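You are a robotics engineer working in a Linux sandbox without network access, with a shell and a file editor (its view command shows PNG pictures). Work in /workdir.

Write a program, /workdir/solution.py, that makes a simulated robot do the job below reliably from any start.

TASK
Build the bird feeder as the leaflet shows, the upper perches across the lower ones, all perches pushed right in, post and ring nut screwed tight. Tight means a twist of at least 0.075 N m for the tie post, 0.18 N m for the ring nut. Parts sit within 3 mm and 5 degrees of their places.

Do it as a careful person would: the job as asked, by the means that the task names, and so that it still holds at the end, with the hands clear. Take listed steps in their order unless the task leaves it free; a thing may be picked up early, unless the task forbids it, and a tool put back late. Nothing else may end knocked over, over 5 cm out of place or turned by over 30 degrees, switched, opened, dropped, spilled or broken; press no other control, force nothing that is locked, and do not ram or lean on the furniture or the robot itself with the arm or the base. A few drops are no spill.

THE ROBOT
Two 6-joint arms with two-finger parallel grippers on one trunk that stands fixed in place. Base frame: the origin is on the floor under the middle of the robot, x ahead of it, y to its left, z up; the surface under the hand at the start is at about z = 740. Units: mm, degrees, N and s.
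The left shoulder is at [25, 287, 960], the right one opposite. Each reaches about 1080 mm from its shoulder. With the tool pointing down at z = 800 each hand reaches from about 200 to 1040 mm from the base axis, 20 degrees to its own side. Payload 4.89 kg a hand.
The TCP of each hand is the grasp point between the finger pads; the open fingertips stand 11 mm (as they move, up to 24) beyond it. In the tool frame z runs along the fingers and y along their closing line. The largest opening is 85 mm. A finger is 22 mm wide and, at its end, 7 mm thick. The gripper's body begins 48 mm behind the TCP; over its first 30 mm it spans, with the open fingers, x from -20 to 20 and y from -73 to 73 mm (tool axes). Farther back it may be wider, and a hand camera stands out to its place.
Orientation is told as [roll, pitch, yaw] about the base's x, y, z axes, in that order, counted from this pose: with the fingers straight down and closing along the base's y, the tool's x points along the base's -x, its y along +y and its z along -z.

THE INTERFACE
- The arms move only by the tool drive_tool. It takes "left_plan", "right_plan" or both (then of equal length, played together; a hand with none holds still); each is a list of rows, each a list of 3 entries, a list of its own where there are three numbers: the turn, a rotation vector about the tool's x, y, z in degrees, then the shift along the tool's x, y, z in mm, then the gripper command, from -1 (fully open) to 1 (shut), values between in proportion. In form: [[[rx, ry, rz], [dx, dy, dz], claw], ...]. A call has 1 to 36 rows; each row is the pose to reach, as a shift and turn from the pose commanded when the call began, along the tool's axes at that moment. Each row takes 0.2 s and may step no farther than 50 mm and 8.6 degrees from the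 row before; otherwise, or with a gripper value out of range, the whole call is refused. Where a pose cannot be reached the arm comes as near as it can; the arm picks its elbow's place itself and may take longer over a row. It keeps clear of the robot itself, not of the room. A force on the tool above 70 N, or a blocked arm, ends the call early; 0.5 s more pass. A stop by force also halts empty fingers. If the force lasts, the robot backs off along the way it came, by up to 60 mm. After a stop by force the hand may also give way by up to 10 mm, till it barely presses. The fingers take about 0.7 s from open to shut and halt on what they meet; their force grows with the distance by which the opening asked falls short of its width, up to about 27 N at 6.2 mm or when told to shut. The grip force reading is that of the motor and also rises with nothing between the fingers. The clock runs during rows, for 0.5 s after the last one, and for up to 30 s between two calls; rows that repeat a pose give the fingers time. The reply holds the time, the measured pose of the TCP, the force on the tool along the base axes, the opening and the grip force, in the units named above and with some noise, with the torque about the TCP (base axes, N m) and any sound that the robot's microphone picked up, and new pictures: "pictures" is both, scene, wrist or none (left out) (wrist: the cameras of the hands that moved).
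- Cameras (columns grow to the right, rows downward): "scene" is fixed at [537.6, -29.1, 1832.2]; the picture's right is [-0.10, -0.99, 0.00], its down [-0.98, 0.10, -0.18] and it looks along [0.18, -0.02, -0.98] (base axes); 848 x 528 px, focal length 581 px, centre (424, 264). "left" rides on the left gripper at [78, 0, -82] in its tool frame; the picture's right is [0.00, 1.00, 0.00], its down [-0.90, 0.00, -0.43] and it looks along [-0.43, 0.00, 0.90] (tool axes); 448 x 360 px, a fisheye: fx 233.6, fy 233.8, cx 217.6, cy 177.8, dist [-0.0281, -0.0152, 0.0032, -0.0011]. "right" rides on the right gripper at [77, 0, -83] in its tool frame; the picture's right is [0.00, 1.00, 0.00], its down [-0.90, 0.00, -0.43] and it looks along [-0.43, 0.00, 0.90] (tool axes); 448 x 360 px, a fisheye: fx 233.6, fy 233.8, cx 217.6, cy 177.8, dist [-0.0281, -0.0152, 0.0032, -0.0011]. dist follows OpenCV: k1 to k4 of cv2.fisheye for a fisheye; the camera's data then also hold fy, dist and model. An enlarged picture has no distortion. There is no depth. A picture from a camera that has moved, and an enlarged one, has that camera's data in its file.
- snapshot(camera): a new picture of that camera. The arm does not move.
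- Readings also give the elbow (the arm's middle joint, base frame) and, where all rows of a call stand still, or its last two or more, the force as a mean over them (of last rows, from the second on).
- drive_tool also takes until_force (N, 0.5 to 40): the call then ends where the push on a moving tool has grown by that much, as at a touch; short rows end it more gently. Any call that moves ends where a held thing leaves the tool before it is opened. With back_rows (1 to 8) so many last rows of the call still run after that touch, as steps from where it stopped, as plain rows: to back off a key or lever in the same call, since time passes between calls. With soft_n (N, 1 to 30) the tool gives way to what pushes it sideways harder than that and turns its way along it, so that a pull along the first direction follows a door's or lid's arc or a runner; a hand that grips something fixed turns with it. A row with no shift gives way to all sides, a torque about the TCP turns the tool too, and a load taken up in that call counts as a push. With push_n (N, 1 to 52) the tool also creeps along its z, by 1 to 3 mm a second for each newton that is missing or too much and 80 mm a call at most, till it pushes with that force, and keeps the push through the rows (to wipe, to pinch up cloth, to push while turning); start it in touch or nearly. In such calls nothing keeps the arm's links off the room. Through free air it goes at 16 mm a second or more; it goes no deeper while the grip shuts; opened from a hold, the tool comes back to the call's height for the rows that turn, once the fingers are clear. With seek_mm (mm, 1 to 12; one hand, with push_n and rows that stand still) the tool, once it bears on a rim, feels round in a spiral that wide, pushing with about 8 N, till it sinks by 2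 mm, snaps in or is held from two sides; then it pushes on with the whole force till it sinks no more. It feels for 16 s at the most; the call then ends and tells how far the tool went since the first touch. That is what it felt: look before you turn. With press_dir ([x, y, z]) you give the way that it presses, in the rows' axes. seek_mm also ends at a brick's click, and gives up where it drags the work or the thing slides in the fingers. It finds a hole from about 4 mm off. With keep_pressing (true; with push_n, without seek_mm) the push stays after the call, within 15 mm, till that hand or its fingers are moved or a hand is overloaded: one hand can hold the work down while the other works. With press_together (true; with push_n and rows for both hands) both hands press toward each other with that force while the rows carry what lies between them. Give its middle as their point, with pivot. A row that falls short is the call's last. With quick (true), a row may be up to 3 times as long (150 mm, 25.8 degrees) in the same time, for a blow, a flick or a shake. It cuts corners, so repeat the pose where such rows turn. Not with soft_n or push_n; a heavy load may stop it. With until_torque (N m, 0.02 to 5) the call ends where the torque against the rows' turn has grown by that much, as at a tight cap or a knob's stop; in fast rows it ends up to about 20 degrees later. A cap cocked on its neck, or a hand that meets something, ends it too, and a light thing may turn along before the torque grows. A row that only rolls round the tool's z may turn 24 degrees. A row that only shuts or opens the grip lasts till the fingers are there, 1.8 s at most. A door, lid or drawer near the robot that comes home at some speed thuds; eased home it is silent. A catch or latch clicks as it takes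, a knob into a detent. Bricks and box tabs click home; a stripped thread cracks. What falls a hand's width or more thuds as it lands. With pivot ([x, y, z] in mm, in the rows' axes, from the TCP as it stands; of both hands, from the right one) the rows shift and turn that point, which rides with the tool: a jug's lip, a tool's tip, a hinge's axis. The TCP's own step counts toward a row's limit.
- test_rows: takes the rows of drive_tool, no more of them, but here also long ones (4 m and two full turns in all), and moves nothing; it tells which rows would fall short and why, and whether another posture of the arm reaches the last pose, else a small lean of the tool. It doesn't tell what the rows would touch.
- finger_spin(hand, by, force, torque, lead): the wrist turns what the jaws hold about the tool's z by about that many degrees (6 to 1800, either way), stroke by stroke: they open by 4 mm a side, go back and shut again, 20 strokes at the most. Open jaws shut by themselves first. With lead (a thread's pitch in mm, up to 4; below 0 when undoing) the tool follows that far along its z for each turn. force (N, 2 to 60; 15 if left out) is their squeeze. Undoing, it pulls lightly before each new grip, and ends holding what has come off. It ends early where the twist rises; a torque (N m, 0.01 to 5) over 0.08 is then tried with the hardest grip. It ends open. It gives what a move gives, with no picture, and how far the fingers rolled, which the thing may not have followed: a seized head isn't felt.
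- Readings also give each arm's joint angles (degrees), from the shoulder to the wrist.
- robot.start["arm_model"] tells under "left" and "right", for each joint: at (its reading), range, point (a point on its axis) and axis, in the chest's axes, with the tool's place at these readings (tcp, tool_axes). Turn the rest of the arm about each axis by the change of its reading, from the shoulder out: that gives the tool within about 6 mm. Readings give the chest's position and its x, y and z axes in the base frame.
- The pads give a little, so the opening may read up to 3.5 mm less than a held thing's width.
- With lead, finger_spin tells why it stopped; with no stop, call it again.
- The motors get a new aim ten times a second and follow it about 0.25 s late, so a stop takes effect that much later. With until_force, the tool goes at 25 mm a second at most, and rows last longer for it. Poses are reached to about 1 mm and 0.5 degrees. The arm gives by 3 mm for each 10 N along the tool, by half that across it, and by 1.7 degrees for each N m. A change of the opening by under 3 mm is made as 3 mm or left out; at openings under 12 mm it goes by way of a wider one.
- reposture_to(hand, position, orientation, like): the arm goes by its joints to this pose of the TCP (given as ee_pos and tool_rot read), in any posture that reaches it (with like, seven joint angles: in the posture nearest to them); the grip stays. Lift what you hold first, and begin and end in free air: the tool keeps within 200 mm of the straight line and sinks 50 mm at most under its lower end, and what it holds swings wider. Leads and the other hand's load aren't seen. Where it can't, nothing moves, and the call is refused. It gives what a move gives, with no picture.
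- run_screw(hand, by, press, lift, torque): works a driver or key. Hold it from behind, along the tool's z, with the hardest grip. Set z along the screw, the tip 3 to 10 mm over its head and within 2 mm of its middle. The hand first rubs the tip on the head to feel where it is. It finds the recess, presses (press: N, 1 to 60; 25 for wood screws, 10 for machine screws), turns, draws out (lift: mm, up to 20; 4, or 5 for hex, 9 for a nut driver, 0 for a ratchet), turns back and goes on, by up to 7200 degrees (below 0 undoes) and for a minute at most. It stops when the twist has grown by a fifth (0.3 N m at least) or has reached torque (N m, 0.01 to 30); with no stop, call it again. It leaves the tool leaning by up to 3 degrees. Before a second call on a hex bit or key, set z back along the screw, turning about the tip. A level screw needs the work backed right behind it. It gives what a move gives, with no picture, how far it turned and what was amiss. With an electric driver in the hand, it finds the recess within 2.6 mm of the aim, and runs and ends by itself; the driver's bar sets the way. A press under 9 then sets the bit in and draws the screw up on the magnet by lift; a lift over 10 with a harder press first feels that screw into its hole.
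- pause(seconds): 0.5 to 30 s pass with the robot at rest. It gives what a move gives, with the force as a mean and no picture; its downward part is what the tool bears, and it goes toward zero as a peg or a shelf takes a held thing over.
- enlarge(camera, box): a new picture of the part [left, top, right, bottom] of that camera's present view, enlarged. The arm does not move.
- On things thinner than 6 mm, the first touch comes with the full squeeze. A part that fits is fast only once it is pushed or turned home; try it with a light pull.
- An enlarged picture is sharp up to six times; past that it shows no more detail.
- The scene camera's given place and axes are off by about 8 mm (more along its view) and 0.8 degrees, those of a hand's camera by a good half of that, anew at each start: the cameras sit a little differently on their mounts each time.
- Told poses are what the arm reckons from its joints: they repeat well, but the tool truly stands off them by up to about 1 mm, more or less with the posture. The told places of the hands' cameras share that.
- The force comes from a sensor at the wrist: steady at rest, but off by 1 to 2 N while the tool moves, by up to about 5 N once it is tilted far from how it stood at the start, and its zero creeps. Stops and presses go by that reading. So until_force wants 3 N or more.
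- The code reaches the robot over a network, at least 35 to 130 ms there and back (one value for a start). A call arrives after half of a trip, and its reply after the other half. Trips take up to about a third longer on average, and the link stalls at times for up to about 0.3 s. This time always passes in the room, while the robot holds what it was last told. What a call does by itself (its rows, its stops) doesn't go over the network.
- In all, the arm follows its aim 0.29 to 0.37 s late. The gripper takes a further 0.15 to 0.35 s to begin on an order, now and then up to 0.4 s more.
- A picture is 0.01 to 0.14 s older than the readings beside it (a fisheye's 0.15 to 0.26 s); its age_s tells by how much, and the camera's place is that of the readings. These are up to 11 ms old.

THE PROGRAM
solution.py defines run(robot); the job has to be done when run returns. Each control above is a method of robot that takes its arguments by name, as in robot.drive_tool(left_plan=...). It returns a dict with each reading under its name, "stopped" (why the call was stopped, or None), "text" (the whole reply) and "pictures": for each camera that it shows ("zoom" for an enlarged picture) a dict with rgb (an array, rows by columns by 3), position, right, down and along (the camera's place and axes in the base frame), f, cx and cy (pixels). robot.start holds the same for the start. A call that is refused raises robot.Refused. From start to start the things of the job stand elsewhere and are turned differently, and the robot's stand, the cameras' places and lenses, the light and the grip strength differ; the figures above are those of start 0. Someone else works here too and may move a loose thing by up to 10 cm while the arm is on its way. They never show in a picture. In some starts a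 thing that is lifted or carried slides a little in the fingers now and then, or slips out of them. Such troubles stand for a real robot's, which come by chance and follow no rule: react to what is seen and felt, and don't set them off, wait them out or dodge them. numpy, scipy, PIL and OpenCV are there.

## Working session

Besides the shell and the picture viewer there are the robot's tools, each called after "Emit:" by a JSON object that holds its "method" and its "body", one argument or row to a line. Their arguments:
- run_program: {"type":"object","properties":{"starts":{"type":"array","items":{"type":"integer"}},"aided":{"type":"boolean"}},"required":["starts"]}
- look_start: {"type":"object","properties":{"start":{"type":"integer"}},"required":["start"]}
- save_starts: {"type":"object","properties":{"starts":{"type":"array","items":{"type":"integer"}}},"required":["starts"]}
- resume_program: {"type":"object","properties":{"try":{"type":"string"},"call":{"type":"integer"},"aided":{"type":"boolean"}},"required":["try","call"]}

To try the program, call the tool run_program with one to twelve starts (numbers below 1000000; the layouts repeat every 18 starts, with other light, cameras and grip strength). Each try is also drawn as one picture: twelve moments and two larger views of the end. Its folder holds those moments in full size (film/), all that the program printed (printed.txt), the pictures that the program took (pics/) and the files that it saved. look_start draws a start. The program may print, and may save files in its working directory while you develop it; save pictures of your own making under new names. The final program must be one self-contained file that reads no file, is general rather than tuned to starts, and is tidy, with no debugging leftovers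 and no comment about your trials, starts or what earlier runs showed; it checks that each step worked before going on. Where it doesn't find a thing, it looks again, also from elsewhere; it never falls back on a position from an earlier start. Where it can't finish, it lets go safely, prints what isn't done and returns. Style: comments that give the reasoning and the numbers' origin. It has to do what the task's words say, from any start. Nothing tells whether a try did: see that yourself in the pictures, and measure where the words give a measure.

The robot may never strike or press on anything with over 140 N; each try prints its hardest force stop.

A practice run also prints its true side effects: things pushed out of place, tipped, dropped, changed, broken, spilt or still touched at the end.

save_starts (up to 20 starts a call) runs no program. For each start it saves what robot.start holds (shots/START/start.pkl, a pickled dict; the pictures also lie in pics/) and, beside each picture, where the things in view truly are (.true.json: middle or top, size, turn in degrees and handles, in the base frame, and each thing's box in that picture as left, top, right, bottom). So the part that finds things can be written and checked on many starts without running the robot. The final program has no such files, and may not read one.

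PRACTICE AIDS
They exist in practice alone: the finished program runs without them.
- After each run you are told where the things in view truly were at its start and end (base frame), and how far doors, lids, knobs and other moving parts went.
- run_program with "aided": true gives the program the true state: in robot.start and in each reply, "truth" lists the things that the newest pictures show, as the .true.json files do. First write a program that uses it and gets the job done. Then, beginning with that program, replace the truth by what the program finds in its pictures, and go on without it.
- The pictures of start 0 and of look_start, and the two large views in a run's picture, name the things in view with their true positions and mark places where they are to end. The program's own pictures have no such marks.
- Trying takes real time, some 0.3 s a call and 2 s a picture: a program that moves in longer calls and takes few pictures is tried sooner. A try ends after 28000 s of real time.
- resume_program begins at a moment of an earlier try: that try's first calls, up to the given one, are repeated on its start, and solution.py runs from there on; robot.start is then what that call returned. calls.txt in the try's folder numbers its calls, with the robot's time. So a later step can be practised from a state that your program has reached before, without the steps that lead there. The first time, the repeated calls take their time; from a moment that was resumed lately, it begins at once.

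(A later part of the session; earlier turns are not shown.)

```bash
cd /workdir; cat src/e_plan.py; cat dev/harness.py; cat build.py; cat lg
```

```text
# ------------------------------------------------------------------ planning

STANDOFF = 65  # this far ahead of the TCP a part is in the middle of the hand camera's picture
OPEN = 11  # the jaws open this much wider than what they take: 5 mm a side, several times the error of a look
TRANSIT = 835  # above the tallest loose part but the post, in case something lies where it was not seen


class Thing:
    """A part and where it is. home is its place in the dish's axes once it is built in, and done tells that it was checked there."""

    def __init__(self, kind, at):
        self.kind, self.pose, self.home, self.done = kind, at, None, False

    @property
    def middle(self):
        return apply(self.pose, self.kind.shape.middle)

    @property
    def lowest(self):
        return apply(self.pose, self.kind.shape.corners)[:, 2].min()

    @property
    def cloud(self):
        return apply(self.pose, self.kind.shape.skin)


def box_distance(points, boxes):
    """For each point, how far it is outside the nearest box (a little less near corners)."""
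    points, low, high = np.ascontiguousarray(points.T), boxes[:, 0, :, None], boxes[:, 1, :, None]
    return np.maximum(low - points, points - high).max(1).min(0)


def hand_distance(points, tool, boxes):
    points = apply(inv(tool), points)
    points[:, 1] = np.abs(points[:, 1])
    return box_distance(points, boxes)


def swept(boxes):
    """The boxes as they come in along the tool's z from the standoff."""
    return boxes - np.array([Z * STANDOFF, Z * 0])


def box_corners(boxes):
    corners = np.vstack([block(*box.T) for box in boxes])
    return np.vstack([corners, corners * [1, -1, 1]])


def arm_cloud(side, tool, gap):
    """Points all over an arm and its hand, for the other one to keep clear of."""
    points = [apply(tool, hand_shape(round(gap)).skin), apply(tool, block((37, 62, 87, 111), (-21, 0, 21), (-125, -97, -69)))]
    q = joints_for(side, tool)
    if not np.isnan(q[0]):
        points.append((forward(side, q)[1][:, None] + BALL * unit(block(*[(-3, -1, 1, 3)] * 3))).reshape(-1, 3))
    return np.vstack(points)


class Room:
    """What an arm has to keep clear of: clouds of points, the table top, and the wall at the table's left end."""

    def __init__(self, clouds, wall):
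        self.points, self.wall = np.vstack(clouds), wall
        self.tree = cKDTree(self.points)
        cells, cell_of = np.unique(np.round(self.points / 20), axis=0, return_inverse=True)
        self.cells, self.cell_of = cells * 20, cell_of.ravel()

    def _nearest(self, distance, enough):
        # No point is more than 18 mm from the middle of its cell, so most cells need no closer look.
        return distance(self.points[(distance(self.cells) < enough + 18)[self.cell_of]]).min(initial=enough)

    def hand_slack(self, tool, boxes, enough):
        return self._nearest(lambda points: hand_distance(points, tool, boxes), enough)

    def load_slack(self, shape, at, enough):
        box = np.array([[shape.corners.min(0), shape.corners.max(0)]])
        return self._nearest(lambda points: box_distance(apply(inv(at), points), box), enough)

    def arm_slack(self, balls, enough):
        apart = self.tree.query(balls, distance_upper_bound=BALL + enough)[0].min()
        return min(apart, balls[:, 2].min() - TRAY, self.wall - balls[:, 1].max(), BALL + enough) - BALL


@lru_cache(None)
def grasps_of(kind):
    """Ways to hold a kind of part: the tool's poses in the part's axes, the widths, and how poor each hold is."""
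    shape, found = kind.shape, []
    for closing, width, best in kind.pinches:
        u, tip = np.roll(closing, 1), fingertip(width)
        face = best + block(np.arange(-35, 36.0), np.arange(-35, 36.0), (0,)) @ np.array([u, np.cross(closing, u), closing])
        for side, depth in itertools.product((-1, 1), (-.45, .45)):
            face = face[shape.distance(face + closing * side * (width / 2 + depth)) * depth > 0]
        step = float(np.clip(np.sqrt(len(face)) / 8, 2, 6))
        offsets = list(itertools.product(np.arange(-4, 5) * step, np.arange(-30, 16, step)))
        # Nothing else of the part may come within 1.5 mm of the hand, on the way in or when it has shut.
        boxes = np.vstack([hand_boxes(width + 4, width + 4), swept(hand_boxes(width + OPEN, width + OPEN))]) + [[-1.5], [1.5]]
        for degrees, roll in itertools.product(range(0, 360, 15), (1, -1)):
            along = rot(closing * degrees) @ u
            frame = pose(np.c_[np.cross(closing * roll, along), closing * roll, along], best)
            touch, choices = apply(inv(frame), face)[:, ::2], []
            for offset in offsets:
                on = touch - offset
                on = on[(np.abs(on[:, 0]) < 10) & (on[:, 1] < tip - 1) & (on[:, 1] > tip - 34)]
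                if len(on) > min(.15 * len(face), 100):
                    x, z = on.mean(0)
                    # Good: a wide patch, near the best place, on the middle of the pad's front half.
                    choices.append((7 / np.sqrt(on.var(0).sum()) + 6 / np.sqrt(len(on)) + norm([x, z] + np.array(offset)) / 14
                                    + abs(x) / 8 + max(tip - z - 15, 0) / 8 + max(6 - tip + z, 0) / 2, offset))
            depths = set()
            for cost, (x, z) in sorted(choices):
                tool = frame @ shift([x, 0, z])
                key = (z, np.sign(x) if abs(x) > step else 0)
                if key not in depths and cost < min(choices)[0] + 2 and hand_distance(shape.skin, tool, boxes).min() > 0:
                    depths.add(key)
                    found.append((tool, width, cost))
    return tuple(np.array(column) for column in zip(*found))


class Site:
    """A place where a hand is to hold a part.

    poses: the part's poses to choose from. way: motions that the held part goes through, the first being none.
    floor: how low a finger may go. extra(tools): a further cost, if any. bias: a cost for each of the poses.
    """

    def __init__(self, poses, way, room, floor=TRAY, extra=None, bias=0):
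        self.poses, self.way, self.room = np.array(poses), np.array(way), room
        self.floor, self.extra, self.bias = floor, extra, bias

    def path(self, tools):
        return np.concatenate([(tools @ shift(-Z * STANDOFF))[..., None, :, :], self.way @ tools[..., None, :, :]], -3)

    def strain(self, side, tools, widths):
        """The part of the cost that can be had for all tool poses at once: reach, joint limits, height above the floor."""
        cost = np.full(tools.shape[:2], np.inf)
        for width in np.unique(widths):
            pick = (tools[..., 2, 2] < -.2) & (widths == width)[:, None]
            T = tools[pick]
            q = joints_for(side, self.path(T))
            heights = T[:, 2, :3] @ box_corners(hand_boxes(width, width + OPEN)).T + T[:, 2, 3:]
            low = heights.min(1, initial=np.inf)
            c = (np.maximum(1 - np.minimum(q - LOWEST, HIGHEST - q) / 18, 0) ** 2).sum(2).max(1, initial=0) * 2
            c += np.maximum(TRAY + 2.5 - low, 0) / 2 + (1 + T[:, 2, 2]) ** 2 * 2 + np.abs(q[:, 1, 5]) / 600
            c += self.extra(T) if self.extra else 0
            smooth = np.abs(np.diff(q, axis=1)).max((1, 2), initial=0) < 100
            cost[pick] = np.where(smooth & (low > self.floor + 1), c, np.inf)
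        return cost + self.bias

    def crowding(self, side, tool, width, least=1):
        """The rest of the cost: it rises as hand or arm come within 8 mm of anything, and they have to keep the least."""
        path = self.path(tool)
        empty, holding = swept(hand_boxes(width, width + OPEN)), hand_boxes(width, width)
        # The palm and the camera are known less well than the fingers, and move more when the tool turns.
        empty[3:] += [[-3], [3]]
        holding[3:] += [[-3], [3]]
        slack = self.room.arm_slack(forward(side, joints_for(side, path))[1].reshape(-1, 3), 30) / 3
        for k, T in enumerate(path[1:]):
            if slack > least:
                slack = min(slack, self.room.hand_slack(T, holding if k else empty, 8))
        return (8 - min(slack, 8)) ** 2 / 12 if slack > least else np.inf


def choose(side, grasps, sites, limit=np.inf):
    """The grasp that suits all the sites best: (cost, width, tool pose at each site, number of the pose taken there).

    None if there is none under the limit. Clearances are slow to reckon, so only the front runner's are.
    """
    holds, widths, poor = grasps
    tools = [site.poses[None] @ holds[:, None] for site in sites]
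    costs = [site.strain(side, T, widths) for site, T in zip(sites, tools)]
    done = [np.zeros(cost.shape, bool) for cost in costs]
    total = poor + sum(cost.min(1) for cost in costs)
    for _ in range(8000):
        g = total.argmin()
        if not total[g] < limit:
            break
        taken = [int(cost[g].argmin()) for cost in costs]
        open_ = [s for s, v in enumerate(taken) if not done[s][g, v]]
        if not open_:
            return float(total[g]), float(widths[g]), [T[g, v] for T, v in zip(tools, taken)], taken
        s, v = open_[0], taken[open_[0]]
        done[s][g, v] = True
        # A grasp is chosen with a mm to spare, so that it still serves when it has turned out a little otherwise.
        costs[s][g, v] += sites[s].crowding(side, tools[s][g, v], widths[g], int(len(holds) > 1))
        total[g] = poor[g] + sum(cost[g].min() for cost in costs)
    return None


def handiness(side, grasps, site, poses):
    """For each pose in which a part might lie in the open, the cost of taking it from there to a site."""
    holds, widths, poor = grasps
    tools = site.poses[None] @ holds[:, None]
    strains = site.strain(side, tools, widths)
    costs = poor + strains.min(1)
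    for g in np.flatnonzero(np.isfinite(costs)):
        costs[g] += site.crowding(side, tools[g, strains[g].argmin()], widths[g])
    best = np.argsort(costs)[:150]
    lying = Site(poses, [np.eye(4)], None).strain(side, poses[None] @ holds[best, None], widths[best])
    return (costs[best, None] + lying).min(0)


def route(arm, target, room, front, margin=25):
    """Poses from where an arm is to a target, by straight runs in joint space between a few trial postures.

    The way keeps margin mm from everything and stays above TRANSIT, except close to its ends. What the hand
    carries stays over the table (behind x = front), where it can be picked up again if it slips.
    """
    side, ends = arm.side, np.array([arm.tool, target])
    q_ends = joints_for(side, ends)
    if np.isnan(q_ends[0, 0]):
        q_ends[0] = arm.joints
    if np.isnan(q_ends[1, 0]):
        raise Trouble(f"the {arm.name} arm does not reach where it should go")
    boxes = hand_boxes(arm.gap, arm.gap)
    corners = box_corners(boxes)
    if arm.load:
        corners = np.vstack([corners, apply(arm.hold, arm.load.kind.shape.corners)])

    def slack(tool, balls):
        points = apply(tool, corners)
        least = min(room.hand_slack(tool, boxes, margin), room.arm_slack(balls, margin), room.wall - points[:, 1].max())
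        if arm.load:
            least = min(least, room.load_slack(arm.load.kind.shape, tool @ arm.hold, margin))
        return np.array([least - margin, points[:, 2].min() - TRANSIT, tool[0, 3] - front - 20 if arm.load else 0])

    short = [np.minimum(slack(T, balls), 0) - 2 for T, balls in zip(*forward(side, q_ends))]

    def is_free(q):
        tool, balls = forward(side, q)
        away = [np.maximum(norm(tool[:3, 3] - T[:3, 3]) - np.array([35, 0, 0]), 0) for T in ends]
        allowed = [np.minimum(s + np.array([.25, .5, .2]) * mm, 0) for s, mm in zip(short, away)]
        return (slack(tool, balls) >= np.minimum(*allowed)).all()

    def length(a, b):
        """In rows: joint speeds that keep the tool under 40 mm and 7 degrees a row."""
        return np.sqrt((((b - a) / [2.5, 3, 4, 7, 7, 7]) ** 2).sum(-1))

    def run(a, b, steps):
        return a + (b - a) * steps[:, None]

    random = np.random.default_rng(0)
    vias = [shift(Z * up - unit(np.r_[T[:2, 3] - PAN[:2] * [1, side], 0]) * back) @ T
            for T in ends for up in (0, 50, 110, 190, 280) for back in (0, 70, 150) if up or back]
    nodes = np.vstack([q_ends, joints_for(side, np.array(vias))])
    nodes = nodes[~np.isnan(nodes[:, 0])]
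    checked = {}
    for extra in (0, 40, 120):
        a, b = nodes[random.integers(len(nodes), size=(2, extra))]
        blends = np.clip(a + (b - a) * random.random((extra, 6)) + random.normal(0, [4, 6, 8, 15, 15, 15], (extra, 6)), LOWEST, HIGHEST)
        nodes = np.vstack([nodes] + [q for q in blends if is_free(q)])
        graph = length(nodes[:, None], nodes) + 1
        while True:
            for (i, j), free in checked.items():
                if not free:
                    graph[i, j] = graph[j, i] = np.inf
            distance, before = dijkstra(graph, indices=1, return_predecessors=True)
            if np.isinf(distance[0]):
                break
            chain = [0]
            while chain[-1] != 1:
                chain.append(int(before[chain[-1]]))
            for i, j in zip(chain, chain[1:]):
                if (i, j) not in checked:
                    steps = np.linspace(0, 1, int(2.5 * graph[i, j]) + 2)[1:]
                    checked[i, j] = all(is_free(q) for q in random.permutation(run(nodes[i], nodes[j], steps)))
                if not checked[i, j]:
                    break
            else:
                return rows_along(side, nodes[chain], ends)
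    if margin > 10:
        return route(arm, target, room, front - 100, margin - 8)
    raise Trouble(f"there is no free way for the {arm.name} arm")


def rows_along(side, postures, ends):
    """Tool poses, a row apart, along straight runs between postures; they slow down at each corner."""
    poses = []
    for a, b in zip(postures, postures[1:]):
        fine = forward(side, np.linspace(a, b, 30))[0]
        steps = np.abs([norm(six(inv(A) @ B).reshape(2, 3), axis=1) for A, B in zip(fine, fine[1:])]) / [40, 7]
        poses += list(forward(side, a + (b - a) * eased(steps.max() * 29)[:, None])[0])
    return poses[:-1] + [ends[1]]


# ======================================================== development harness
import pickle as _pk, time as _tm, os as _os, traceback as _tb, glob as _gl, json as _js
np.set_printoptions(precision=1, suppress=True, linewidth=200)
_LOG = open('log.txt', 'w', buffering=1)
def _log(*a): _print(*a, file=_LOG)
_KINDS = {k.name + str(k.count): k for k in KINDS + [HOLDER, CRADLE]}
class _Proxy:
    def __init__(s, r): s._r = r; s.n = 0; s.start = r.start; s.Refused = r.Refused; s.truth = None; s.t = 0
    def __getattr__(s, name):
        f = getattr(s._r, name)
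        def g(**kw):
            s.n += 1
            r = f(**kw)
            if r.get('truth'): s.truth = r['truth']
            s.t = r.get('time_s', s.t)
            if name not in ('enlarge', 'snapshot'):
                sd = 'left' if 'left_plan' in kw or kw.get('hand') == 'left' else 'right'
                rows = kw.get(sd + '_plan')
                o = {k: v for k, v in kw.items() if not k.endswith('_plan')}
                extra = [l.split('; the commanded')[0] for l in r['text'].split('\n') if l.strip() and not l.startswith(('left_', 'right_', 'chest', 'time', 'truth')) and 'joints allow' not in l]
                _log(f"  #{s.n} {s.t:.0f}s {sd[0]} {len(rows) if rows else name} {o or ''} p{np.array(r[sd+'_ee_pos'])} r{np.array(r[sd+'_tool_rot']).round()} F{np.array(r[sd+'_contact_force'])} g{r[sd+'_finger_gap']}", *extra)
            return r
        return g
def _flat(o, memo):
    """classes of the solution cannot be pickled by name here, so they are stored as tagged dicts"""
    if isinstance(o, _Proxy): return ('@robot',)
    if isinstance(o, Kind): return ('@kind', o.name + str(o.count))
    if type(o).__name__ in ('Job', 'Arm', 'Thing', 'Table'):
        if id(o) in memo: return ('@ref', id(o))
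        memo[id(o)] = 1
        return ('@obj', id(o), type(o).__name__, {k: _flat(v, memo) for k, v in o.__dict__.items()})
    if isinstance(o, (list, tuple)): return ('@seq', type(o).__name__, [_flat(v, memo) for v in o])
    return ('@val', o)
def _unflat(o, memo):
    if o[0] == '@robot': return _ROBOT
    if o[0] == '@kind': return _KINDS[o[1]]
    if o[0] == '@ref': return memo[o[1]]
    if o[0] == '@obj':
        x = memo[o[1]] = object.__new__(globals()[o[2]])
        for k, v in o[3].items(): setattr(x, k, _unflat(v, memo))
        return x
    if o[0] == '@seq': return {'list': list, 'tuple': tuple}[o[1]](_unflat(v, memo) for v in o[2])
    return o[1]
def _draw(p, items, name):
    im = ((p.rgb[:, :, ::-1] / 255.) ** .6 * 255).astype(np.uint8); sc = min(2, 900 / p.size.max())
    im = cv2.resize(im, None, fx=sc, fy=sc, interpolation=cv2.INTER_CUBIC)
    for sh, T, bl in items:
        for x, y in p.lines(sh, T, bl)[1]:
            cv2.circle(im, (int(((x + .5) * sc - .5) * 16), int(((y + .5) * sc - .5) * 16)), 10, (0, 0, 255), -1, cv2.LINE_AA, 4)
    _os.makedirs('fits', exist_ok=True); cv2.imwrite(f'fits/{name}.jpg', im)
_locate, _depth = locate, [0]
_NAMES = {id(k.shape): k.name for k in KINDS}
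def locate(picture, shape, expected, frame, sigma, blockers=(), tries=24, keep=4):
    t0 = _tm.time(); fit = _locate(picture, shape, expected, frame, sigma, blockers, tries, keep)
    if not _depth[0]:
        nm = _NAMES.get(id(shape), 'feeder'); c = apply(fit.pose, shape.middle); tr = ''
        if _ROBOT.truth:
            e = min((c - t['centre'] for t in _ROBOT.truth), key=norm); tr = f'vs truth {e}' if norm(e) < 15 else ''
        _log(f"  #{_ROBOT.n} fit {nm} {fit.score:.2f} n{fit.count} at {c} moved {six(inv(frame) @ fit.pose @ inv(expected) @ frame)} {tr} {_tm.time()-t0:.1f}s")
        if picture.size.max() <= 448:
            _draw(picture, [(shape, fit.pose, blockers)], f'{_ROBOT.n:04d}_{nm.replace(" ", "")}')
            if KEEP:
                _pk.dump(dict(rgb=picture.rgb, camera=picture.camera, f=picture.f, centre=picture.centre, pose=fit.pose, expected=expected, frame=frame, sigma=sigma,
                          blockers=[(_NAMES.get(id(s)) or round(float(np.abs(s.solids[0][:, 1]).min() * 2)), T) for s, T in blockers]), open(f'fits/{_ROBOT.n:04d}_{nm.replace(" ", "")}.pkl', 'wb'))
    return fit
_recognise = recognise
def recognise(picture, kind, ups, spot, known):
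    _depth[0] += 1
    try: fit = _recognise(picture, kind, ups, spot, known)
    finally: _depth[0] -= 1
    if fit and fit.merit > .3: _log(f"  recognised {kind.name} {fit.merit:.2f} at {apply(fit.pose, kind.shape.middle)} up {fit.pose[2,:3]}")
    return fit
_choose = choose
def choose(side, grasps, sites, limit=np.inf):
    t0 = _tm.time(); p = _choose(side, grasps, sites, limit)
    _log(f"  plan {'LR'[side<0]}", p and f"{p[0]:.1f} " + ' '.join(f"z{T[:3,2]} x{T[:3,0]}" for T in p[2]), f"{_tm.time()-t0:.1f}s")
    return p
_route = route
def route(*a):
    t0 = _tm.time(); r = _route(*a)
    if _tm.time() - t0 > 2: _log(f'  route {len(r)} rows {_tm.time()-t0:.1f}s')
    return r
def run(robot):
    global _ROBOT
    _ROBOT = _Proxy(robot); first = 0
    if RESUME:
        first, _ROBOT.n, flat = _pk.load(open(f'/workdir/runs/{RESUME[0]}/ck{RESUME[1]}.pkl', 'rb'))
        job = _unflat(flat, {})
        if 'scene' not in robot.start.get('pictures', {}): _ROBOT.start = {**robot.start, 'pictures': {'scene': {'rgb': np.zeros((528, 848, 3))}}}
    else:
        job = Job(_ROBOT)
    t0 = _tm.time()
    # checkpoints of older versions
    for t in job.things: t.__dict__.setdefault('done', t.home is not None)
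    for k, v in dict(calibrated=True, missed=[], shunned=[]).items(): job.__dict__.setdefault(k, v)
    for a in job.arms: a.__dict__.setdefault("aimed", a.tool); a.__dict__.setdefault("goal", None)
    while True:
        left = job.steps_left(); k = 18 - len(left)
        _pk.dump((k, _ROBOT.n, _flat(job, {})), open(f'ck{k}.pkl', 'wb'))
        _log(f'=== {k} {left[0][0] if left else "end"} call {_ROBOT.n} sim {_ROBOT.t:.0f}s real {_tm.time()-t0:.0f}s')
        if not left or k >= (LAST or 99):
            EXTRA(job)
            if not left: job.finish()
            break
        try:
            if not job.work(ROUNDS): print('GAVE UP', k, left[0][0]); break
        except Exception:
            _log(_tb.format_exc()); print('FAILED', k, left[0][0], _tb.format_exc()[-400:]); break
    _log('mounts', [six(a.mount).round(2).tolist() for a in job.arms])
_print = print
def print(*a, **k):
    _print(*a, **k)
    if not k: _log('!!!', *a)
"""build.py            -> final solution.py
   build.py dev [RUN STEP] [last=N] [keep] [noretry] [extra=file] -> with the harness"""
import sys,glob,pickle
a=sys.argv[1:]
src='\n\n'.join(open(f).read().rstrip('\n')+'\n' for f in sorted(glob.glob('/workdir/src/[a-z]_*.py')))
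if a and a[0]=='dev':
    opt=dict(x.split('=') for x in a if '=' in x); pos=[x for x in a[1:] if '=' not in x and x not in('keep','noretry')]
    res=(pos[0],int(pos[1])) if pos else None
    src+=f"\nRESUME={res!r}\nLAST={opt.get('last')}\nKEEP={'keep' in a}\nROUNDS={opt.get('rounds',10)}\ndef EXTRA(job): pass\n"+open('/workdir/dev/harness.py').read()
    if 'extra' in opt: src+='\n'+open(opt['extra']).read()
    if res: print('resume',res[0],'call',pickle.load(open(f'/workdir/runs/{res[0]}/ck{res[1]}.pkl','rb'))[1])
compile(src,'s','exec'); open('/workdir/solution.py','w').write(src)
#!/bin/bash
# lg RUN FROMSTEP [TOSTEP] : compact log
d=$(ls -d /workdir/runs/$1* | head -1)
awk -v a=$2 -v b=${3:-99} '/^=== /{on=($2>=a && $2<=b)} on' $d/log.txt | sed -E 's/; the commanded pose is now the measured one//g; s/stopped in row [0-9]+ \((left|right) hand\)/STOP/; s/ +/ /g; s/\[ /[/g; s/ [0-9.]+s$//' | cut -c1-${W:-200}
```

```bash
cd /workdir; cat src/c_vision.py
```

```text
# -------------------------------------------------------------------- vision
# A part is located by laying the lines of its shape onto the edges in a picture.

TABLE, TRAY, RACK_TOP = 740, 749, 756  # heights of what the parts lie on
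LIKELY, SURE = .3, .47  # fits of the right part score from 0.4 to 0.8, those on mere clutter up to about 0.3


def sample(image, xy):
    return cv2.remap(image, np.ascontiguousarray(xy, np.float32), None, cv2.INTER_LINEAR)


class Picture:
    """A picture without distortion, with its camera's pose (x right, y down, z along the view)."""

    def __init__(self, rgb, camera, f, centre):
        self.rgb, self.camera, self.f, self.centre = rgb, camera, f, np.asarray(centre, float)
        self.eye = camera[:3, 3]
        self.size = np.array(rgb.shape[1::-1])
        self.cells = {}

    @staticmethod
    def told(data):
        axes = Rotation.from_matrix(np.c_[data["right"], data["down"], data["along"]]).as_matrix()
        return Picture(data["rgb"], pose(axes, data["position"]), data["f"], [data["cx"] - .5, data["cy"] - .5])

    def seen_from(self, camera):
        return Picture(self.rgb, camera, self.f, self.centre)

    def project(self, points):
        p = apply(inv(self.camera), points)
        return p[..., :2] / np.maximum(p[..., 2:], 1) * self.f + self.centre

    def scale(self, point):
        """Pixels per mm at a point."""
        return self.f / max(apply(inv(self.camera), point)[2], 1)

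    def at_height(self, xy, z):
        ray = np.r_[(np.asarray(xy) - self.centre) / self.f, 1] @ self.camera[:3, :3].T
        return self.eye + ray * (z - self.eye[2]) / ray[2]

    def around(self, point, radius):
        """The cut-out that shows what is within radius of a point."""
        middle, half = np.clip(self.project(point), 0, self.size), radius * self.scale(point) + 8
        (left, top), (right, bottom) = np.clip([middle - half, middle + half], 0, self.size).astype(int)
        return Picture(self.rgb[top:bottom, left:right], self.camera, self.f, self.centre - [left, top])

    def shrunk(self, times):
        times = max(1, round(times))
        rgb = cv2.resize(self.rgb, None, fx=1 / times, fy=1 / times, interpolation=cv2.INTER_AREA)
        return Picture(rgb, self.camera, self.f / times, (self.centre + .5) / times - .5)

    @cached_property
    def coarse(self):
        """The picture at about a pixel per mm of the table."""
        return self.shrunk(self.scale(self.at_height(self.size / 2, TRAY)))

    def silhouette(self, shape, T, margin=0):
        mask = np.zeros(self.rgb.shape[:2], np.uint8)
        width = round(2 * margin * self.scale(T[:3, 3]))
        for corners in shape.solids:
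            hull = cv2.convexHull(self.project(apply(T, corners)).round().astype(np.int32))
            cv2.fillConvexPoly(mask, hull, 1)
            if width:
                cv2.polylines(mask, [hull], True, 1, width)
        return mask > 0

    def without(self, known):
        """The picture with the edges of known things, given as (shape, pose), wiped out."""
        copy, free = self.seen_from(self.camera), np.ones(self.rgb.shape[:2], bool)
        for shape, T in known:
            if not shape.clear:
                free &= ~self.silhouette(shape, T, 1)
        gx, gy, grain = self.slopes
        copy.slopes = gx * free[..., None], gy * free[..., None], grain
        return copy

    @cached_property
    def slopes(self):
        """Colour gradients, and their usual size. The root makes the grain equal in light and shade."""
        tone = cv2.GaussianBlur(np.sqrt(self.rgb.astype(np.float32) + 10), (0, 0), .9)
        gx, gy = (cv2.Sobel(tone, cv2.CV_32F, *d, scale=1 / 8) for d in ((1, 0), (0, 1)))
        return gx, gy, float(np.median(np.sqrt((gx ** 2 + gy ** 2).sum(2)))) + .005

    @cached_property
    def colours(self):
        """Masks by colour. Hues are log ratios to green, set so that the table's wood reads alike in any light."""
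        tone = np.log(cv2.blur(self.rgb, (3, 3)).astype(np.float32) + 4)
        light = tone[..., 1]
        red, blue = tone[..., 0] - light, tone[..., 2] - light
        wood = (red > 0) & (blue > -.75) & (blue < -.12)
        if wood.mean() > .1:
            # Under a warm light the walls and the floor pass as well; the wood is the yellower half.
            wood &= blue < blue[wood].mean()
            red, blue = red - np.median(red[wood]) + .17, blue - np.median(blue[wood]) - .37
        around = cv2.resize(cv2.medianBlur(cv2.resize(self.rgb[..., 1], (128, 128)), 15), tuple(self.size))
        green, yellow = (red < -.15) & (blue < -.1), (red > -.05) & (blue < -.8)
        return {"green": green, "yellow": yellow, "wood": (red > 0) & (blue < -.19) & ~yellow,
                "black": (light < np.log(around + 4.0) - .4) & ~green & ~yellow,
                "white": (blue > -.19) & (light > np.median(light) - .2) & ~green, "grey": blue > -.09, "any": ~green & ~yellow}

    def lines(self, shape, T, blockers=(), every=1):
        """The shape's line points that show: place, pixel, direction across the line, pixels per mm of shift."""
        points, directions = shape.outline(apply(inv(T), self.eye), every)
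        points = apply(T, points)
        xy = self.project(points)
        normals = np.cross(directions @ T[:3, :3].T, unit(points - self.eye))
        keep = (xy > 3).all(1) & (xy < self.size - 4).all(1) & (norm(normals, axis=1) > .25)
        for other, at in blockers:
            keep[keep] = ~other.hides(apply(inv(at), points[keep]), apply(inv(at), self.eye))
        points, normals = points[keep], normals[keep]
        across = normals @ self.camera[:3, :2]
        length = norm(across, axis=1, keepdims=True)
        lever = normals / length * self.f / ((points - self.eye) @ self.camera[:3, 2:3])
        return points, xy[keep], across / length, lever

    def edges_near(self, xy, across, reach):
        """Offset and strength (0 to 1) of the best edge within reach pixels of each line point."""
        steps = np.arange(-reach - 1, reach + 2)
        track = xy[:, None] + steps[:, None] * across[:, None]
        along = (across[:, ::-1] * [1, -1])[:, None]
        gx, gy = (sum(sample(g, track + k * along) for k in (-2, 0, 2)) / 3 for g in self.slopes[:2])
        nx, ny = across.T[:, :, None, None]
        power = norm(gx * nx + gy * ny, axis=2)
        clean = np.maximum(power - norm(gx * ny - gy * nx, axis=2) - self.slopes[2], 0)[:, 1:-1]
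        before, here, after = power[:, :-2], power[:, 1:-1], power[:, 2:]
        peak = (here >= before) & (here > after)
        offset = steps[1:-1] + peak * .5 * (before - after) / np.minimum(before - 2 * here + after, -1e-6)
        strength = peak * clean / (clean + 3 * self.slopes[2])
        best = np.arange(len(xy)), np.argmax(strength * np.exp(-(offset / reach) ** 2), axis=1)
        return offset[best], strength[best]

    def edge_cells(self, cell):
        """Edge strength in eight directions, pooled over cells; less its local mean, so clutter does not count."""
        if cell not in self.cells:
            gx, gy, grain = self.slopes
            xx, xy, yy = ((a * b).sum(2) for a, b in ((gx, gx), (gx, gy), (gy, gy)))
            maps = []
            for a in np.arange(8) * np.pi / 8:
                c, s = float(np.cos(a)), float(np.sin(a))
                power = np.maximum(c * c * xx + 2 * c * s * xy + s * s * yy, 0)
                clean = np.maximum(np.sqrt(power) - 1.5 * np.sqrt(np.maximum(xx + yy - power, 0)) - grain, 0)
                clean = cv2.dilate(cv2.blur(clean / (clean + 3 * grain), (3, 3)), np.ones((cell | 1, cell | 1)))
                pooled = cv2.blur(clean, (cell, cell))[cell // 2::cell, cell // 2::cell]
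                maps.append(pooled - .7 * cv2.blur(pooled, (9, 9)))
            self.cells[cell] = np.array(maps)
        return self.cells[cell]

    def votes(self, shape, poses, cell, n, blockers=()):
        """For each pose, how well its lines meet edges when it is slid by up to n cells each way."""
        padded = np.pad(self.edge_cells(cell), ((0, 0), (n, n), (n, n)))
        windows = np.lib.stride_tricks.sliding_window_view(padded, (2 * n + 1, 2 * n + 1), (1, 2))
        for T in poses:
            _, xy, across, _ = self.lines(shape, T, blockers, every=len(shape.points) // 450 + 1)
            direction = np.round(np.arctan2(across[:, 1], across[:, 0]) / np.pi * 8).astype(int) % 8
            u, v = np.minimum((xy + .5) // cell, np.array(windows.shape[2:0:-1]) - 1).astype(int).T
            yield windows[direction, v, u].sum(0) / (len(xy) + 10)

    def search(self, shape, poses, radius, spread, step, blockers=()):
        """Slides each pose over the picture in steps, by up to radius; (vote, pose) at its best place, best first.

        spread (3x3) weighs the shifts in space that would give the same shift in the picture.
        """
        middle = apply(poses[0], shape.middle)
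        cell = max(2, round(step * self.scale(middle)))
        n = int(radius * self.scale(middle) / cell) + 1
        J = (self.project(middle + np.eye(3)) - self.project(middle)).T
        to_space = spread @ J.T @ np.linalg.inv(J @ spread @ J.T)
        found = []
        for T, votes in zip(poses, self.votes(shape, poses, cell, n, blockers)):
            dv, du = np.unravel_index(votes.argmax(), votes.shape)
            found.append((float(votes.max()), shift(to_space @ (np.array([du, dv]) - n) * cell) @ T))
        return sorted(found, key=lambda f: -f[0])

    def likeness(self, shape, poses, height, within):
        """For each pixel, the best vote for one of the poses (with their middle at that height) lying there."""
        cell, n = 2 if shape.radius < 30 else 3, 22  # the perspective is taken to be the same over a tile of n cells each way
        rows, columns = self.edge_cells(cell).shape[1:]
        tiles = list(itertools.product(range(n, rows + n, 2 * n + 1), range(n, columns + n, 2 * n + 1)))
        spots = [self.at_height(np.array([u, v]) * cell, height) for v, u in tiles]
        trials = [(tile, shift(spot * [1, 1, 0]) @ T) for tile, spot in zip(tiles, spots) if within(spot, 70) for T in poses]
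        best = np.zeros((rows + 2 * n + 1, columns + 2 * n + 1), np.float32)
        for ((v, u), _), votes in zip(trials, self.votes(shape, [T for _, T in trials], cell, n)):
            tile = best[v - n:v + n + 1, u - n:u + n + 1]
            np.maximum(tile, votes, out=tile)
        return cv2.resize(best, None, fx=cell, fy=cell)[:self.size[1], :self.size[0]]


class Fit:
    """A shape's pose in a picture, refined from start by least squares on its edges.

    What is known beforehand: the pose is near expected, within sigma (three shifts, three turns) about frame.
    score is the share of the shape's lines that lie on a clear edge; holds tells if that bears the expectation out.
    """

    def __init__(self, picture, shape, start, expected, frame, sigma, blockers=(), reaches=(8, 6, 4, 3, 2, 2)):
        self.pose, self.score, self.merit, self.count, self.holds = start, 0.0, -1.0, 0, False
        prior = np.diag(1 / np.square(sigma))
        for reach in reaches:
            points, xy, across, lever = picture.lines(shape, self.pose, blockers)
            if len(xy) < 20:
                return
            offset, strength = picture.edges_near(xy, across, reach)
            off = six(inv(frame) @ self.pose @ inv(expected) @ frame)
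            here = frame @ shift(off[:3])
            lever = lever @ frame[:3, :3]
            J = np.c_[lever, np.radians(np.cross(apply(inv(here), points), lever))]
            step = np.zeros(6)
            for _ in range(4):
                # Neighbouring points share their errors, so each counts for less than its half pixel of scatter.
                w = .4 * strength / (1 + ((offset - J @ step) / (.3 * reach)) ** 2) ** 2
                step = np.linalg.solve(J.T @ (J * w[:, None]) + prior, J.T @ (w * offset) - prior @ off)
            self.pose = about(here, motion(step)) @ self.pose
        self.count = len(xy)
        self.score = float(np.sum(strength * np.exp(-(offset - J @ step) ** 2)) / (len(xy) + 10))
        self.merit = self.score - .004 * float(off @ prior @ off)
        # Near a known pose less evidence is needed, and least for a clear tube, whose inner edges are faint.
        self.holds = self.score > (.16 if shape.clear else .26)


def locate(picture, shape, expected, frame, sigma, blockers=(), tries=24, keep=4):
    """The best Fit near an expected pose. It starts from many poses, as parallel edges can trap a single start."""
    sigma = np.asarray(sigma, float)
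    draws = np.random.default_rng(0).uniform(-1.6, 1.6, (tries, 6)) * sigma
    draws[0] = 0
    spread = frame[:3, :3] @ np.diag(sigma[:3] ** 2) @ frame[:3, :3].T
    poses = [about(frame, motion(d)) @ expected for d in draws]
    found = picture.search(shape, poses, 3.5 * sigma[:3].max(), spread, min(shape.radius / 22, 2), blockers)
    starts = [expected] + [T for _, T in found[:keep]]
    return max((Fit(picture, shape, T, expected, frame, sigma, blockers) for T in starts), key=lambda fit: fit.merit)


def resting_poses(kind, up, floor):
    """The kind lying on a level floor with the given direction up, middle over the origin, in 6 degree steps of turn."""
    lying = turn(unit(np.cross(up, Z) if abs(up[2]) < 1 else X) * angle(up, Z)) @ shift(-kind.shape.middle)
    lying = shift(Z * (floor - apply(lying, kind.shape.corners)[:, 2].min())) @ lying
    repeats = sum(np.allclose(S[:3, :3] @ up, up) for S in kind.alike)
    return [turn(Z * a) @ lying for a in np.arange(0, 360 / repeats, 6 if repeats < ROUND else 360)]


def grounded(kind, T, eye):
    """One view tells little of a part's distance, so it is slid along the line of sight to a height where it can lie."""
    lowest, sight = apply(T, kind.shape.corners)[:, 2].min(), unit(apply(T, kind.shape.middle) - eye)
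    floor = TRAY if kind is HOLDER else np.clip(lowest, TABLE, RACK_TOP + 10)
    return shift(sight * (floor - lowest) / min(sight[2], -.3)) @ T


def overlap(a, at_a, b, at_b):
    """Do two shapes claim the same space, or one stand within the other?"""
    apart = norm(apply(at_a, a.middle) - apply(at_b, b.middle))
    if apart > a.radius + b.radius:
        return False
    if a is b and apart < .9 * np.ptp(a.corners, axis=0).min():
        return True
    for shape, other, T in ((a, b, inv(at_b) @ at_a), (b, a, inv(at_a) @ at_b)):
        if np.mean(other.distance(apply(T, shape.points[::7])) < -.5) > .04:
            return True
    return False


def near_alike(kind, A, B, mm, degrees):
    """Are two poses of a part the same, within limits, if its symmetry is allowed for?"""
    if norm(apply(A, kind.shape.middle) - apply(B, kind.shape.middle)) > mm:
        return False
    return any(np.trace((inv(A) @ B @ S)[:3, :3]) > 1 + 2 * np.cos(np.radians(degrees)) for S in kind.alike)


def recognise(picture, kind, ups, spot, known):
    """The best Fit of a part that lies near a spot with one of the given directions up, or None.

    known: (shape, pose) of what is accounted for. Their edges are no evidence for another part.
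    """
    shape = kind.shape
    near = picture.around(spot, 2.1 * shape.radius + 10)
    if near.size.min() < 24:
        return None
    known = [(other, T) for other, T in known if norm(apply(T, other.middle) - spot) < other.radius + 2 * shape.radius + 150]
    near = near.shrunk(near.scale(spot) * shape.radius / 110).without(known)
    blockers = [(other, T) for other, T in known if other.radius > 40 and not other.clear]
    floor = (RACK_TOP if kind is PERCH else TRAY) - 3
    # A part that lies across a tray's rim leans, the more the smaller it is.
    lean, fits = min(22, 600 / shape.radius), []
    for leans in ([Z * 0], [rot(Z * a) @ X * lean for a in range(0, 360, 60)]):
        trials = []
        for up in ups:
            poses = [shift(spot * [1, 1, 0]) @ T for T in resting_poses(kind, up, floor)[::1 + len(leans) // 6]]
            poses = [about(shift(apply(T, shape.middle)), turn(way)) @ T for T in poses for way in leans]
            found, taken = near.search(shape, poses, shape.radius, np.diag([1, 1, 1e-4]), shape.radius / 25), []
            for vote, T in found[:10]:
                if vote > .75 * found[0][0] and not any(near_alike(kind, T, other, 8, 14) for _, other in taken):
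                    taken.append((vote, T))
            trials += taken[:3]
        trials.sort(key=lambda trial: -trial[0])
        for vote, T in trials[:10]:
            if vote < .6 * trials[0][0]:
                break
            for _ in range(2):
                fit = locate(near, shape, T, shift(apply(T, shape.middle)), [3, 3, 5, .4 * lean, .4 * lean, 3], blockers, 30, 2)
                T = fit.pose = grounded(kind, fit.pose, near.eye)
                if fit.score < .2:
                    break
            if fit.count and not any(overlap(shape, T, *other) for other in known):
                shown = fit.count / (len(near.lines(shape, T)[0]) + 1)
                coloured = picture.coarse.colours[kind.colour][picture.coarse.silhouette(shape, T)]
                # A plain side of a part fits many things, so a view with few lines counts for less.
                plain = min(len(shape.outline(apply(inv(T), near.eye))[0]) / (.5 * len(shape.points)), 1) ** .6
                fit.merit = fit.score * min(shown / .6, 1) * plain - max(0, .25 - coloured.sum() / (len(coloured) + 1))
                fits.append(fit)
        if not .25 < max((fit.merit for fit in fits), default=0) < SURE or shape.radius > 100:
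            break
    return max(fits, key=lambda fit: fit.merit, default=None)


def find(picture, kind, wanted, known, within):
    """Fits of up to wanted parts of a kind that lie loose in a picture, best first.

    within(point, margin) tells whether a part may lie at a point.
    """
    shape, coarse, fits = kind.shape, picture.coarse, []
    width = int(min(shape.radius, 60) * coarse.scale(coarse.at_height(coarse.size / 2, TRAY))) | 1
    telling = kind.colour in ("green", "yellow", "white")
    # Edges alone are weak evidence, so a part without a telling colour is first sought as it usually lies.
    for ups, least in [(kind.ups, LIKELY)] if telling else [(kind.ups[:1], LIKELY), (kind.ups[1:], SURE)]:
        if len(fits) >= wanted or not ups:
            break
        poses = [T for up in ups for T in resting_poses(kind, up, TRAY)]
        height, looks = apply(poses[0], shape.middle)[2], 0
        if telling:
            lure = coarse.colours[kind.colour].astype(np.float32)
        else:
            lure = coarse.without(known).likeness(shape, poses[::1 + len(poses) // 20], height, within)
        for other, T in known:
            lure[coarse.silhouette(other, T, 3 * telling)] = 0
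        for _ in range(400):
            heat = cv2.blur(lure, (width, width)) if telling else lure
            row, column = np.unravel_index(heat.argmax(), heat.shape)
            sure = [(shape, fit.pose) for fit in fits if fit.merit > SURE]
            if len(sure) >= wanted or heat.max() < .04 or looks >= 12 + 3 * wanted:
                break
            spot = coarse.at_height([column, row], height)
            looks += within(spot, 20)
            fit = within(spot, 20) and recognise(picture, kind, ups, spot, known + sure)
            if fit and fit.merit > least and within(apply(fit.pose, shape.middle), 10):
                rivals = [other for other in fits if overlap(shape, fit.pose, shape, other.pose)]
                if all(other.merit < fit.merit for other in rivals):
                    fits = [other for other in fits if other not in rivals] + [fit]
                if fit.merit > SURE and fit in fits:
                    # What was found may be a neighbour of what drew the look, so the spot stays open.
                    lure[coarse.silhouette(shape, fit.pose, 3)] = 0
                    continue
            cv2.circle(lure, (int(column), int(row)), int(.7 * width), 0, -1)
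    return sorted(fits, key=lambda fit: -fit.merit)[:wanted]


class Table:
    """The table top, from a picture of it: its front edge, the wall at its left end, and where it is bare."""

    def __init__(self, picture, dish):
        self.xs, self.ys = np.arange(400, 1400, 4.0), np.arange(-1000, 1000, 4.0)
        xy = picture.coarse.project(block(self.xs, self.ys, (TABLE,))).reshape(len(self.xs), -1, 2)
        # Seams and knots are no obstacles, hence the median.
        wood, grey = (cv2.medianBlur(sample(picture.coarse.colours[name].astype(np.uint8), xy), 5) > 0 for name in ("wood", "grey"))
        self.bare = ~grey
        # The trays leave a rim of bare wood along the front edge, and the floor before it has none.
        across = wood[:, np.abs(self.ys - dish[1]) < 300].mean(1)
        self.front = min(self.xs[np.argmax(across > .6)], dish[0] - 70)
        along = wood[(self.xs > self.front) & (self.xs < self.front + 450)].mean(0)
        self.wall = max(self.ys[along > .4].max(initial=0), dish[1] + 450)
        self.end = min(self.ys[along > .4].min(initial=0), dish[1] - 450)

    def holds(self, point, margin):
        return bool(self.front - margin < point[0] < self.front + 650 + margin and self.end - margin < point[1] < self.wall + margin)
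```

```bash
cd /workdir; W=220 ./lg 019 17 | head -90; ls runs/019*/fits | head -60; cat runs/018_start37/calls.txt | sed -n 470,480p | cut -c1-200
```

```text
=== 17 ring nut call 477 sim 0s real
 plan L None
 plan L 5.1 z[0. -0.9 -0.5] x[0. 0.5 -0.9]
 plan L 7.7 z[0.9 0. -0.5] x[-0.5 0. -0.9]
 plan L None
 plan L 5.1 z[0. -0.9 -0.5] x[0. 0.5 -0.9]
 #478 1176s r 23 p[349.5 -398.8 981.3] r[-0. 0. 0.] F[0.5 -0.8 -0.6] g32.9
 #479 1183s l 27 p[733.9 129.2 916.2] r[1. -60. -90.] F[1.3 1.8 -2.7] g66.8
 #480 fit dish 0.52 n558 at [732.1 49. 753.8] moved [-2.7 1.4 -0.1 -0.3 0.5 0.1] vs truth [-0.9 0. -0.2]
 plan L 5.2 z[0. -0.9 -0.5] x[-0. 0.5 -0.9]
 #481 1185s l 2 p[732.2 133.4 916.1] r[-0. -60. -90.] F[1.4 1.6 -2.3] g66.8
 #482 1189s l 16 {'until_force': 5} p[732.3 75.5 883. ] r[0. -60. -90.] F[1.4 2.2 -2.4] g66.8
 #483 1191s l 1 p[732.3 75.6 883. ] r[0. -60. -90.] F[1.4 2.2 -2.5] g55.9
 plan R 11.4 z[0.4 -0.2 -0.9] x[-0.8 0.3 -0.5] z[-0.4 0.7 -0.5] x[-0.3 0.4 0.9]
 plan R 11.4 z[0.4 -0.2 -0.9] x[-0.8 0.3 -0.5] z[-0.4 0.7 -0.5] x[-0.3 0.4 0.9]
 #484 1196s r 13 p[667.1 -337.5 830.6] r[-3. -30. -21.] F[0.5 -0.8 -0.5] g32.9
 #485 1198s r 1 p[667.1 -337.6 830.7] r[-3. -30. -21.] F[0.3 -0.7 -0.8] g36.0
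 #486 fit ring nut 0.21 n243 at [690.4 -344.2 757.4] moved [0.4 5.5 2.5 -1.5 -0.4 -1.2]
 recognised ring nut 0.45 at [687.6 -343.1 756.4] up [0.9 -0.1 -0.3]
 #486 fit ring nut 0.45 n224 at [687.6 -343.1 756.4] moved [0. 0. -0. -0. 0. -0.]
 plan R 11.3 z[0.5 -0.3 -0.8] x[-0.8 0.3 -0.6] z[0.9 -0.2 -0.3] x[0.3 -0.1 1. ]
 #487 1202s r 2 p[663.4 -323.1 830.8] r[-7. -34. -20.] F[0.4 -1.8 -1. ] g36.0
 #488 1206s r 15 {'until_force': 5} p[693.3 -342.9 777.7] r[-7. -34. -20.] F[0. -1.8 -0.6] g36.0
 #489 1208s r 1 p[693.3 -342.9 777.6] r[-7. -34. -20.] F[0.1 -1.8 -1. ] g23.6
 #490 1210s r 9 p[693.5 -343.2 822.9] r[-7. -34. -20.] F[-0.3 -1.5 -1.6] g23.6
 plan R 6.9 z[0.9 -0.3 -0.3] x[0.3 -0.1 1. ]
 #491 1217s r 28 p[737.8 14.6 1089.5] r[-38. 66. 122.] F[0.2 -1.1 -1.4] g23.6
 #492 1220s r 10 p[714.5 53.6 1012.3] r[1. 75. 166.] F[-0.4 -0.7 -1.2] g23.6
 #493 fit ring nut 0.27 n215 at [731.7 48.2 1024.3] moved [-0.2 0.9 -0.3 -0.1 0. 0. ]
 #493 fit ring nut 0.29 n214 at [731.4 48.3 1024.7] moved [0.1 1. -0.6 -0.5 0.2 -0. ]
 #494 fit dish 0.00 n0 at [732.1 49. 753.8] moved [0. 0. 0. 0. 0. 0.] vs truth [-0.9 0. -0.2]
!!! ring nut: the feeder is not where it was
 #495 1221s r pause {'seconds': 0.5} p[714.5 53.5 1012.4] r[1. 75. 166.] F[-0.4 -0.5 -1.2] g23.6
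 #496 1222s r pause {'seconds': 0.5} p[714.5 53.6 1012.4] r[1. 75. 166.] F[-0.5 -0.8 -0.9] g23.6
 #497 1224s l 1 p[732.3 75.6 883. ] r[0. -60. -90.] F[1.4 2.3 -2.5] g67.2
 #498 1226s l 9 p[731.4 132. 915.4] r[0. -60. -90.] F[1.4 1.5 -2.6] g67.2
 plan R 8.5 z[0.3 0. -1. ] x[-1. -0. -0.3]
 #499 1233s l 29 p[350.4 400.5 981.8] r[0. 0. 0.] F[-0.1 1.8 0.4] g67.2
 #500 1241s r 36 p[909.2 -98.2 893.8] r[-18. -18. 34.] F[0.3 -0.2 -1.4] g23.2
 #501 1243s r 7 p[911.7 -140.3 824.4] r[-0. -16. 0.] F[0.3 -0.7 -0.9] g0.0 STOP: the held thing left the tool
!!! ring nut: the ring nut slipped out of the right hand
 #502 1244s r pause {'seconds': 0.5} p[911.6 -140.3 824.1] r[-0. -15. 0.] F[0.2 -0.7 -1. ] g0.0
 #503 1245s r pause {'seconds': 0.5} p[911.6 -140.3 824.2] r[-0. -15. 0.] F[0.7 -0.7 -0.9] g0.0
 #504 1247s r 1 p[911.6 -140.3 824.2] r[-0. -15. 0.] F[0.2 -0.9 -0.9] g34.8
 #505 1250s r 9 p[894.5 -140. 887.3] r[-0. -15. 0.] F[0.5 -0.5 -1.5] g34.8
 #506 1255s r 23 p[349.6 -399.1 978.9] r[0. 0. 0.] F[0.2 -0.8 -0.5] g34.8
 #522 fit feeder 0.44 n639 at [732.8 48. 864.6] moved [1.1 -1.2 -0.2 -0. -0.2 -0. ] vs truth [-0.2 -1. -8.4]
 #522 fit leaflet 0.75 n283 at [1105.9 44.8 876. ] moved [-5.7 0. 7.3 0.1 -0.8 0. ]
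 recognised ring nut 0.56 at [882.1 -139.9 754.6] up [0.9 0.2 -0.3]
 plan L None
 plan L 5.1 z[0. -0.9 -0.5] x[-0. 0.5 -0.9]
 plan L 7.7 z[0.9 0. -0.5] x[-0.5 -0. -0.9]
 plan L None
 plan L 5.1 z[0. -0.9 -0.5] x[-0. 0.5 -0.9]
 #523 1269s l 23 p[732.9 130.5 915.6] r[0. -60. -90.] F[1.6 1.4 -2. ] g67.2
 #524 fit dish 0.52 n556 at [731.7 48.9 753.6] moved [-1.4 1.1 -0.4 -0.2 0.1 -0.1] vs truth [-1.3 -0.1 -0.4]
 plan L 5.2 z[0. -0.9 -0.5] x[-0. 0.5 -0.9]
 #525 1271s l 2 p[732. 132.8 916. ] r[-0. -60. -89.] F[1.6 1.1 -2.6] g67.2
 #526 1275s l 16 {'until_force': 5} p[731.9 76.3 882.6] r[0. -60. -90.] F[0.9 1.8 -2.3] g67.2
 #527 1277s l 1 p[731.9 76.5 882.7] r[-0. -60. -90.] F[0.9 1.8 -2.2] g55.9
 plan R None
 #528 1279s l 1 p[731.9 76.5 882.7] r[-0. -60. -90.] F[1. 2.1 -2. ] g67.2
 #529 1281s l 9 p[731.6 133.1 915.5] r[-0. -60. -90.] F[1.7 1.3 -2.6] g67.2
 plan L None
 plan R 17.5 z[-0. 0. -1.] x[-1. 0.3 0. ] z[0.1 -0.2 -1. ] x[-0.5 0.8 -0.3]
 plan R 17.5 z[-0. 0. -1.] x[-1. 0.3 0. ] z[0.1 -0.2 -1. ] x[-0.5 0.8 -0.3]
 #530 1296s l 26 p[349.6 399.3 979.3] r[0. -0. 0.] F[0.1 0.8 0.1] g67.2
 #531 1302s r 23 p[873.3 -142.3 842.1] r[2. 3. -15.] F[-0.1 -0.7 -0.5] g34.8
 #532 fit ring nut 0.44 n226 at [882.1 -140. 756. ] moved [-0. -0.1 1.4 -0.9 0.5 -0.4]
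 recognised ring nut 0.44 at [882.1 -140. 756.2] up [0.9 0.2 -0.3]
 plan R 17.5 z[-0. 0. -1.] x[-1. 0.3 0. ] z[0.1 -0.2 -1. ] x[-0.5 0.8 -0.3]
 #533 1309s r 2 p[873.5 -139.8 843.1] r[1. 2. -15.] F[0.4 -1. 0.1] g34.8
 #534 1313s r 16 {'until_force': 5} p[871. -137.5 783. ] r[1. 3. -15.] F[0.3 -0.7 1.4] g35.2 STOP: the force on the tool changed by as much as was asked
 #535 1315s r 6 p[873.2 -139.2 842.9] r[1. 3. -15.] F[-0.1 -0.6 -0.8] g34.8
!!! ring nut: a finger met something on its way in
 #536 1316s r pause {'seconds': 0.5} p[873.2 -139.1 842.8] r[1. 3. -15.] F[0.4 -1.1 -1.1] g34.8
 #537 1317s r pause {'seconds': 0.5} p[873.2 -139.2 842.9] r[1. 3. -15.] F[-0.2 -0.8 -0.8] g34.8
 #538 1323s r 23 p[349.8 -399.8 979. ] r[0. 0. 0.] F[-0.3 -0.6 0.4] g34.8
 #554 fit feeder 0.48 n639 at [732.7 48. 864.7] moved [1.3 -1. 0.1 0.2 -0.3 0.1] vs truth [-0.3 -1. -8.3]
 #554 fit leaflet 0.76 n283 at [1105.6 44.9 876.4] moved [-0.3 0. 0.5 0. -0.1 0. ]
 #554 fit ring nut 0.56 n235 at [882. -139.8 755.1] moved [-0.2 0.2 -1. 0.3 -0.3 0.4]
 plan L None
 plan L 5.1 z[0. -0.9 -0.5] x[-0. 0.5 -0.9]
 plan L 7.7 z[0.9 0. -0.5] x[-0.5 -0. -0.9]
 plan L None
 plan L 5.1 z[0. -0.9 -0.5] x[-0. 0.5 -0.9]
 #555 1335s l 22 p[732.7 130.5 915.4] r[-0. -60. -90.] F[1.1 1.4 -2.6] g67.2
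 #556 fit dish 0.52 n556 at [731.7 49. 753.5] moved [-1.4 1.2 -0.5 -0.2 0.2 -0. ] vs truth [-1.3 0. -0.5]
 plan L 5.2 z[0. -0.9 -0.5] x[-0. 0.5 -0.9]
 #557 1337s l 2 p[732.3 133.2 915.3] r[-1. -60. -89.] F[1.2 0.8 -2.4] g67.2
0480_dish.jpg
0480_dish.pkl
0486_ringnut.jpg
0486_ringnut.pkl
0493_ringnut.jpg
0493_ringnut.pkl
0494_dish.jpg
0494_dish.pkl
0524_dish.jpg
0524_dish.pkl
0532_ringnut.jpg
0532_ringnut.pkl
0554_ringnut.jpg
0554_ringnut.pkl
0556_dish.jpg
0556_dish.pkl
0564_ringnut.jpg
0564_ringnut.pkl
470 1153.2 s enlarge
471 1154.6 s drive_tool
472 1159.6 s drive_tool
473 1160.8 s drive_tool
474 1162.2 s drive_tool
475 1164.8 s drive_tool
476 1164.9 s enlarge
477 1165.2 s enlarge
478 1174.4 s drive_tool
479 1181.9 s drive_tool
480 1182.0 s enlarge
```

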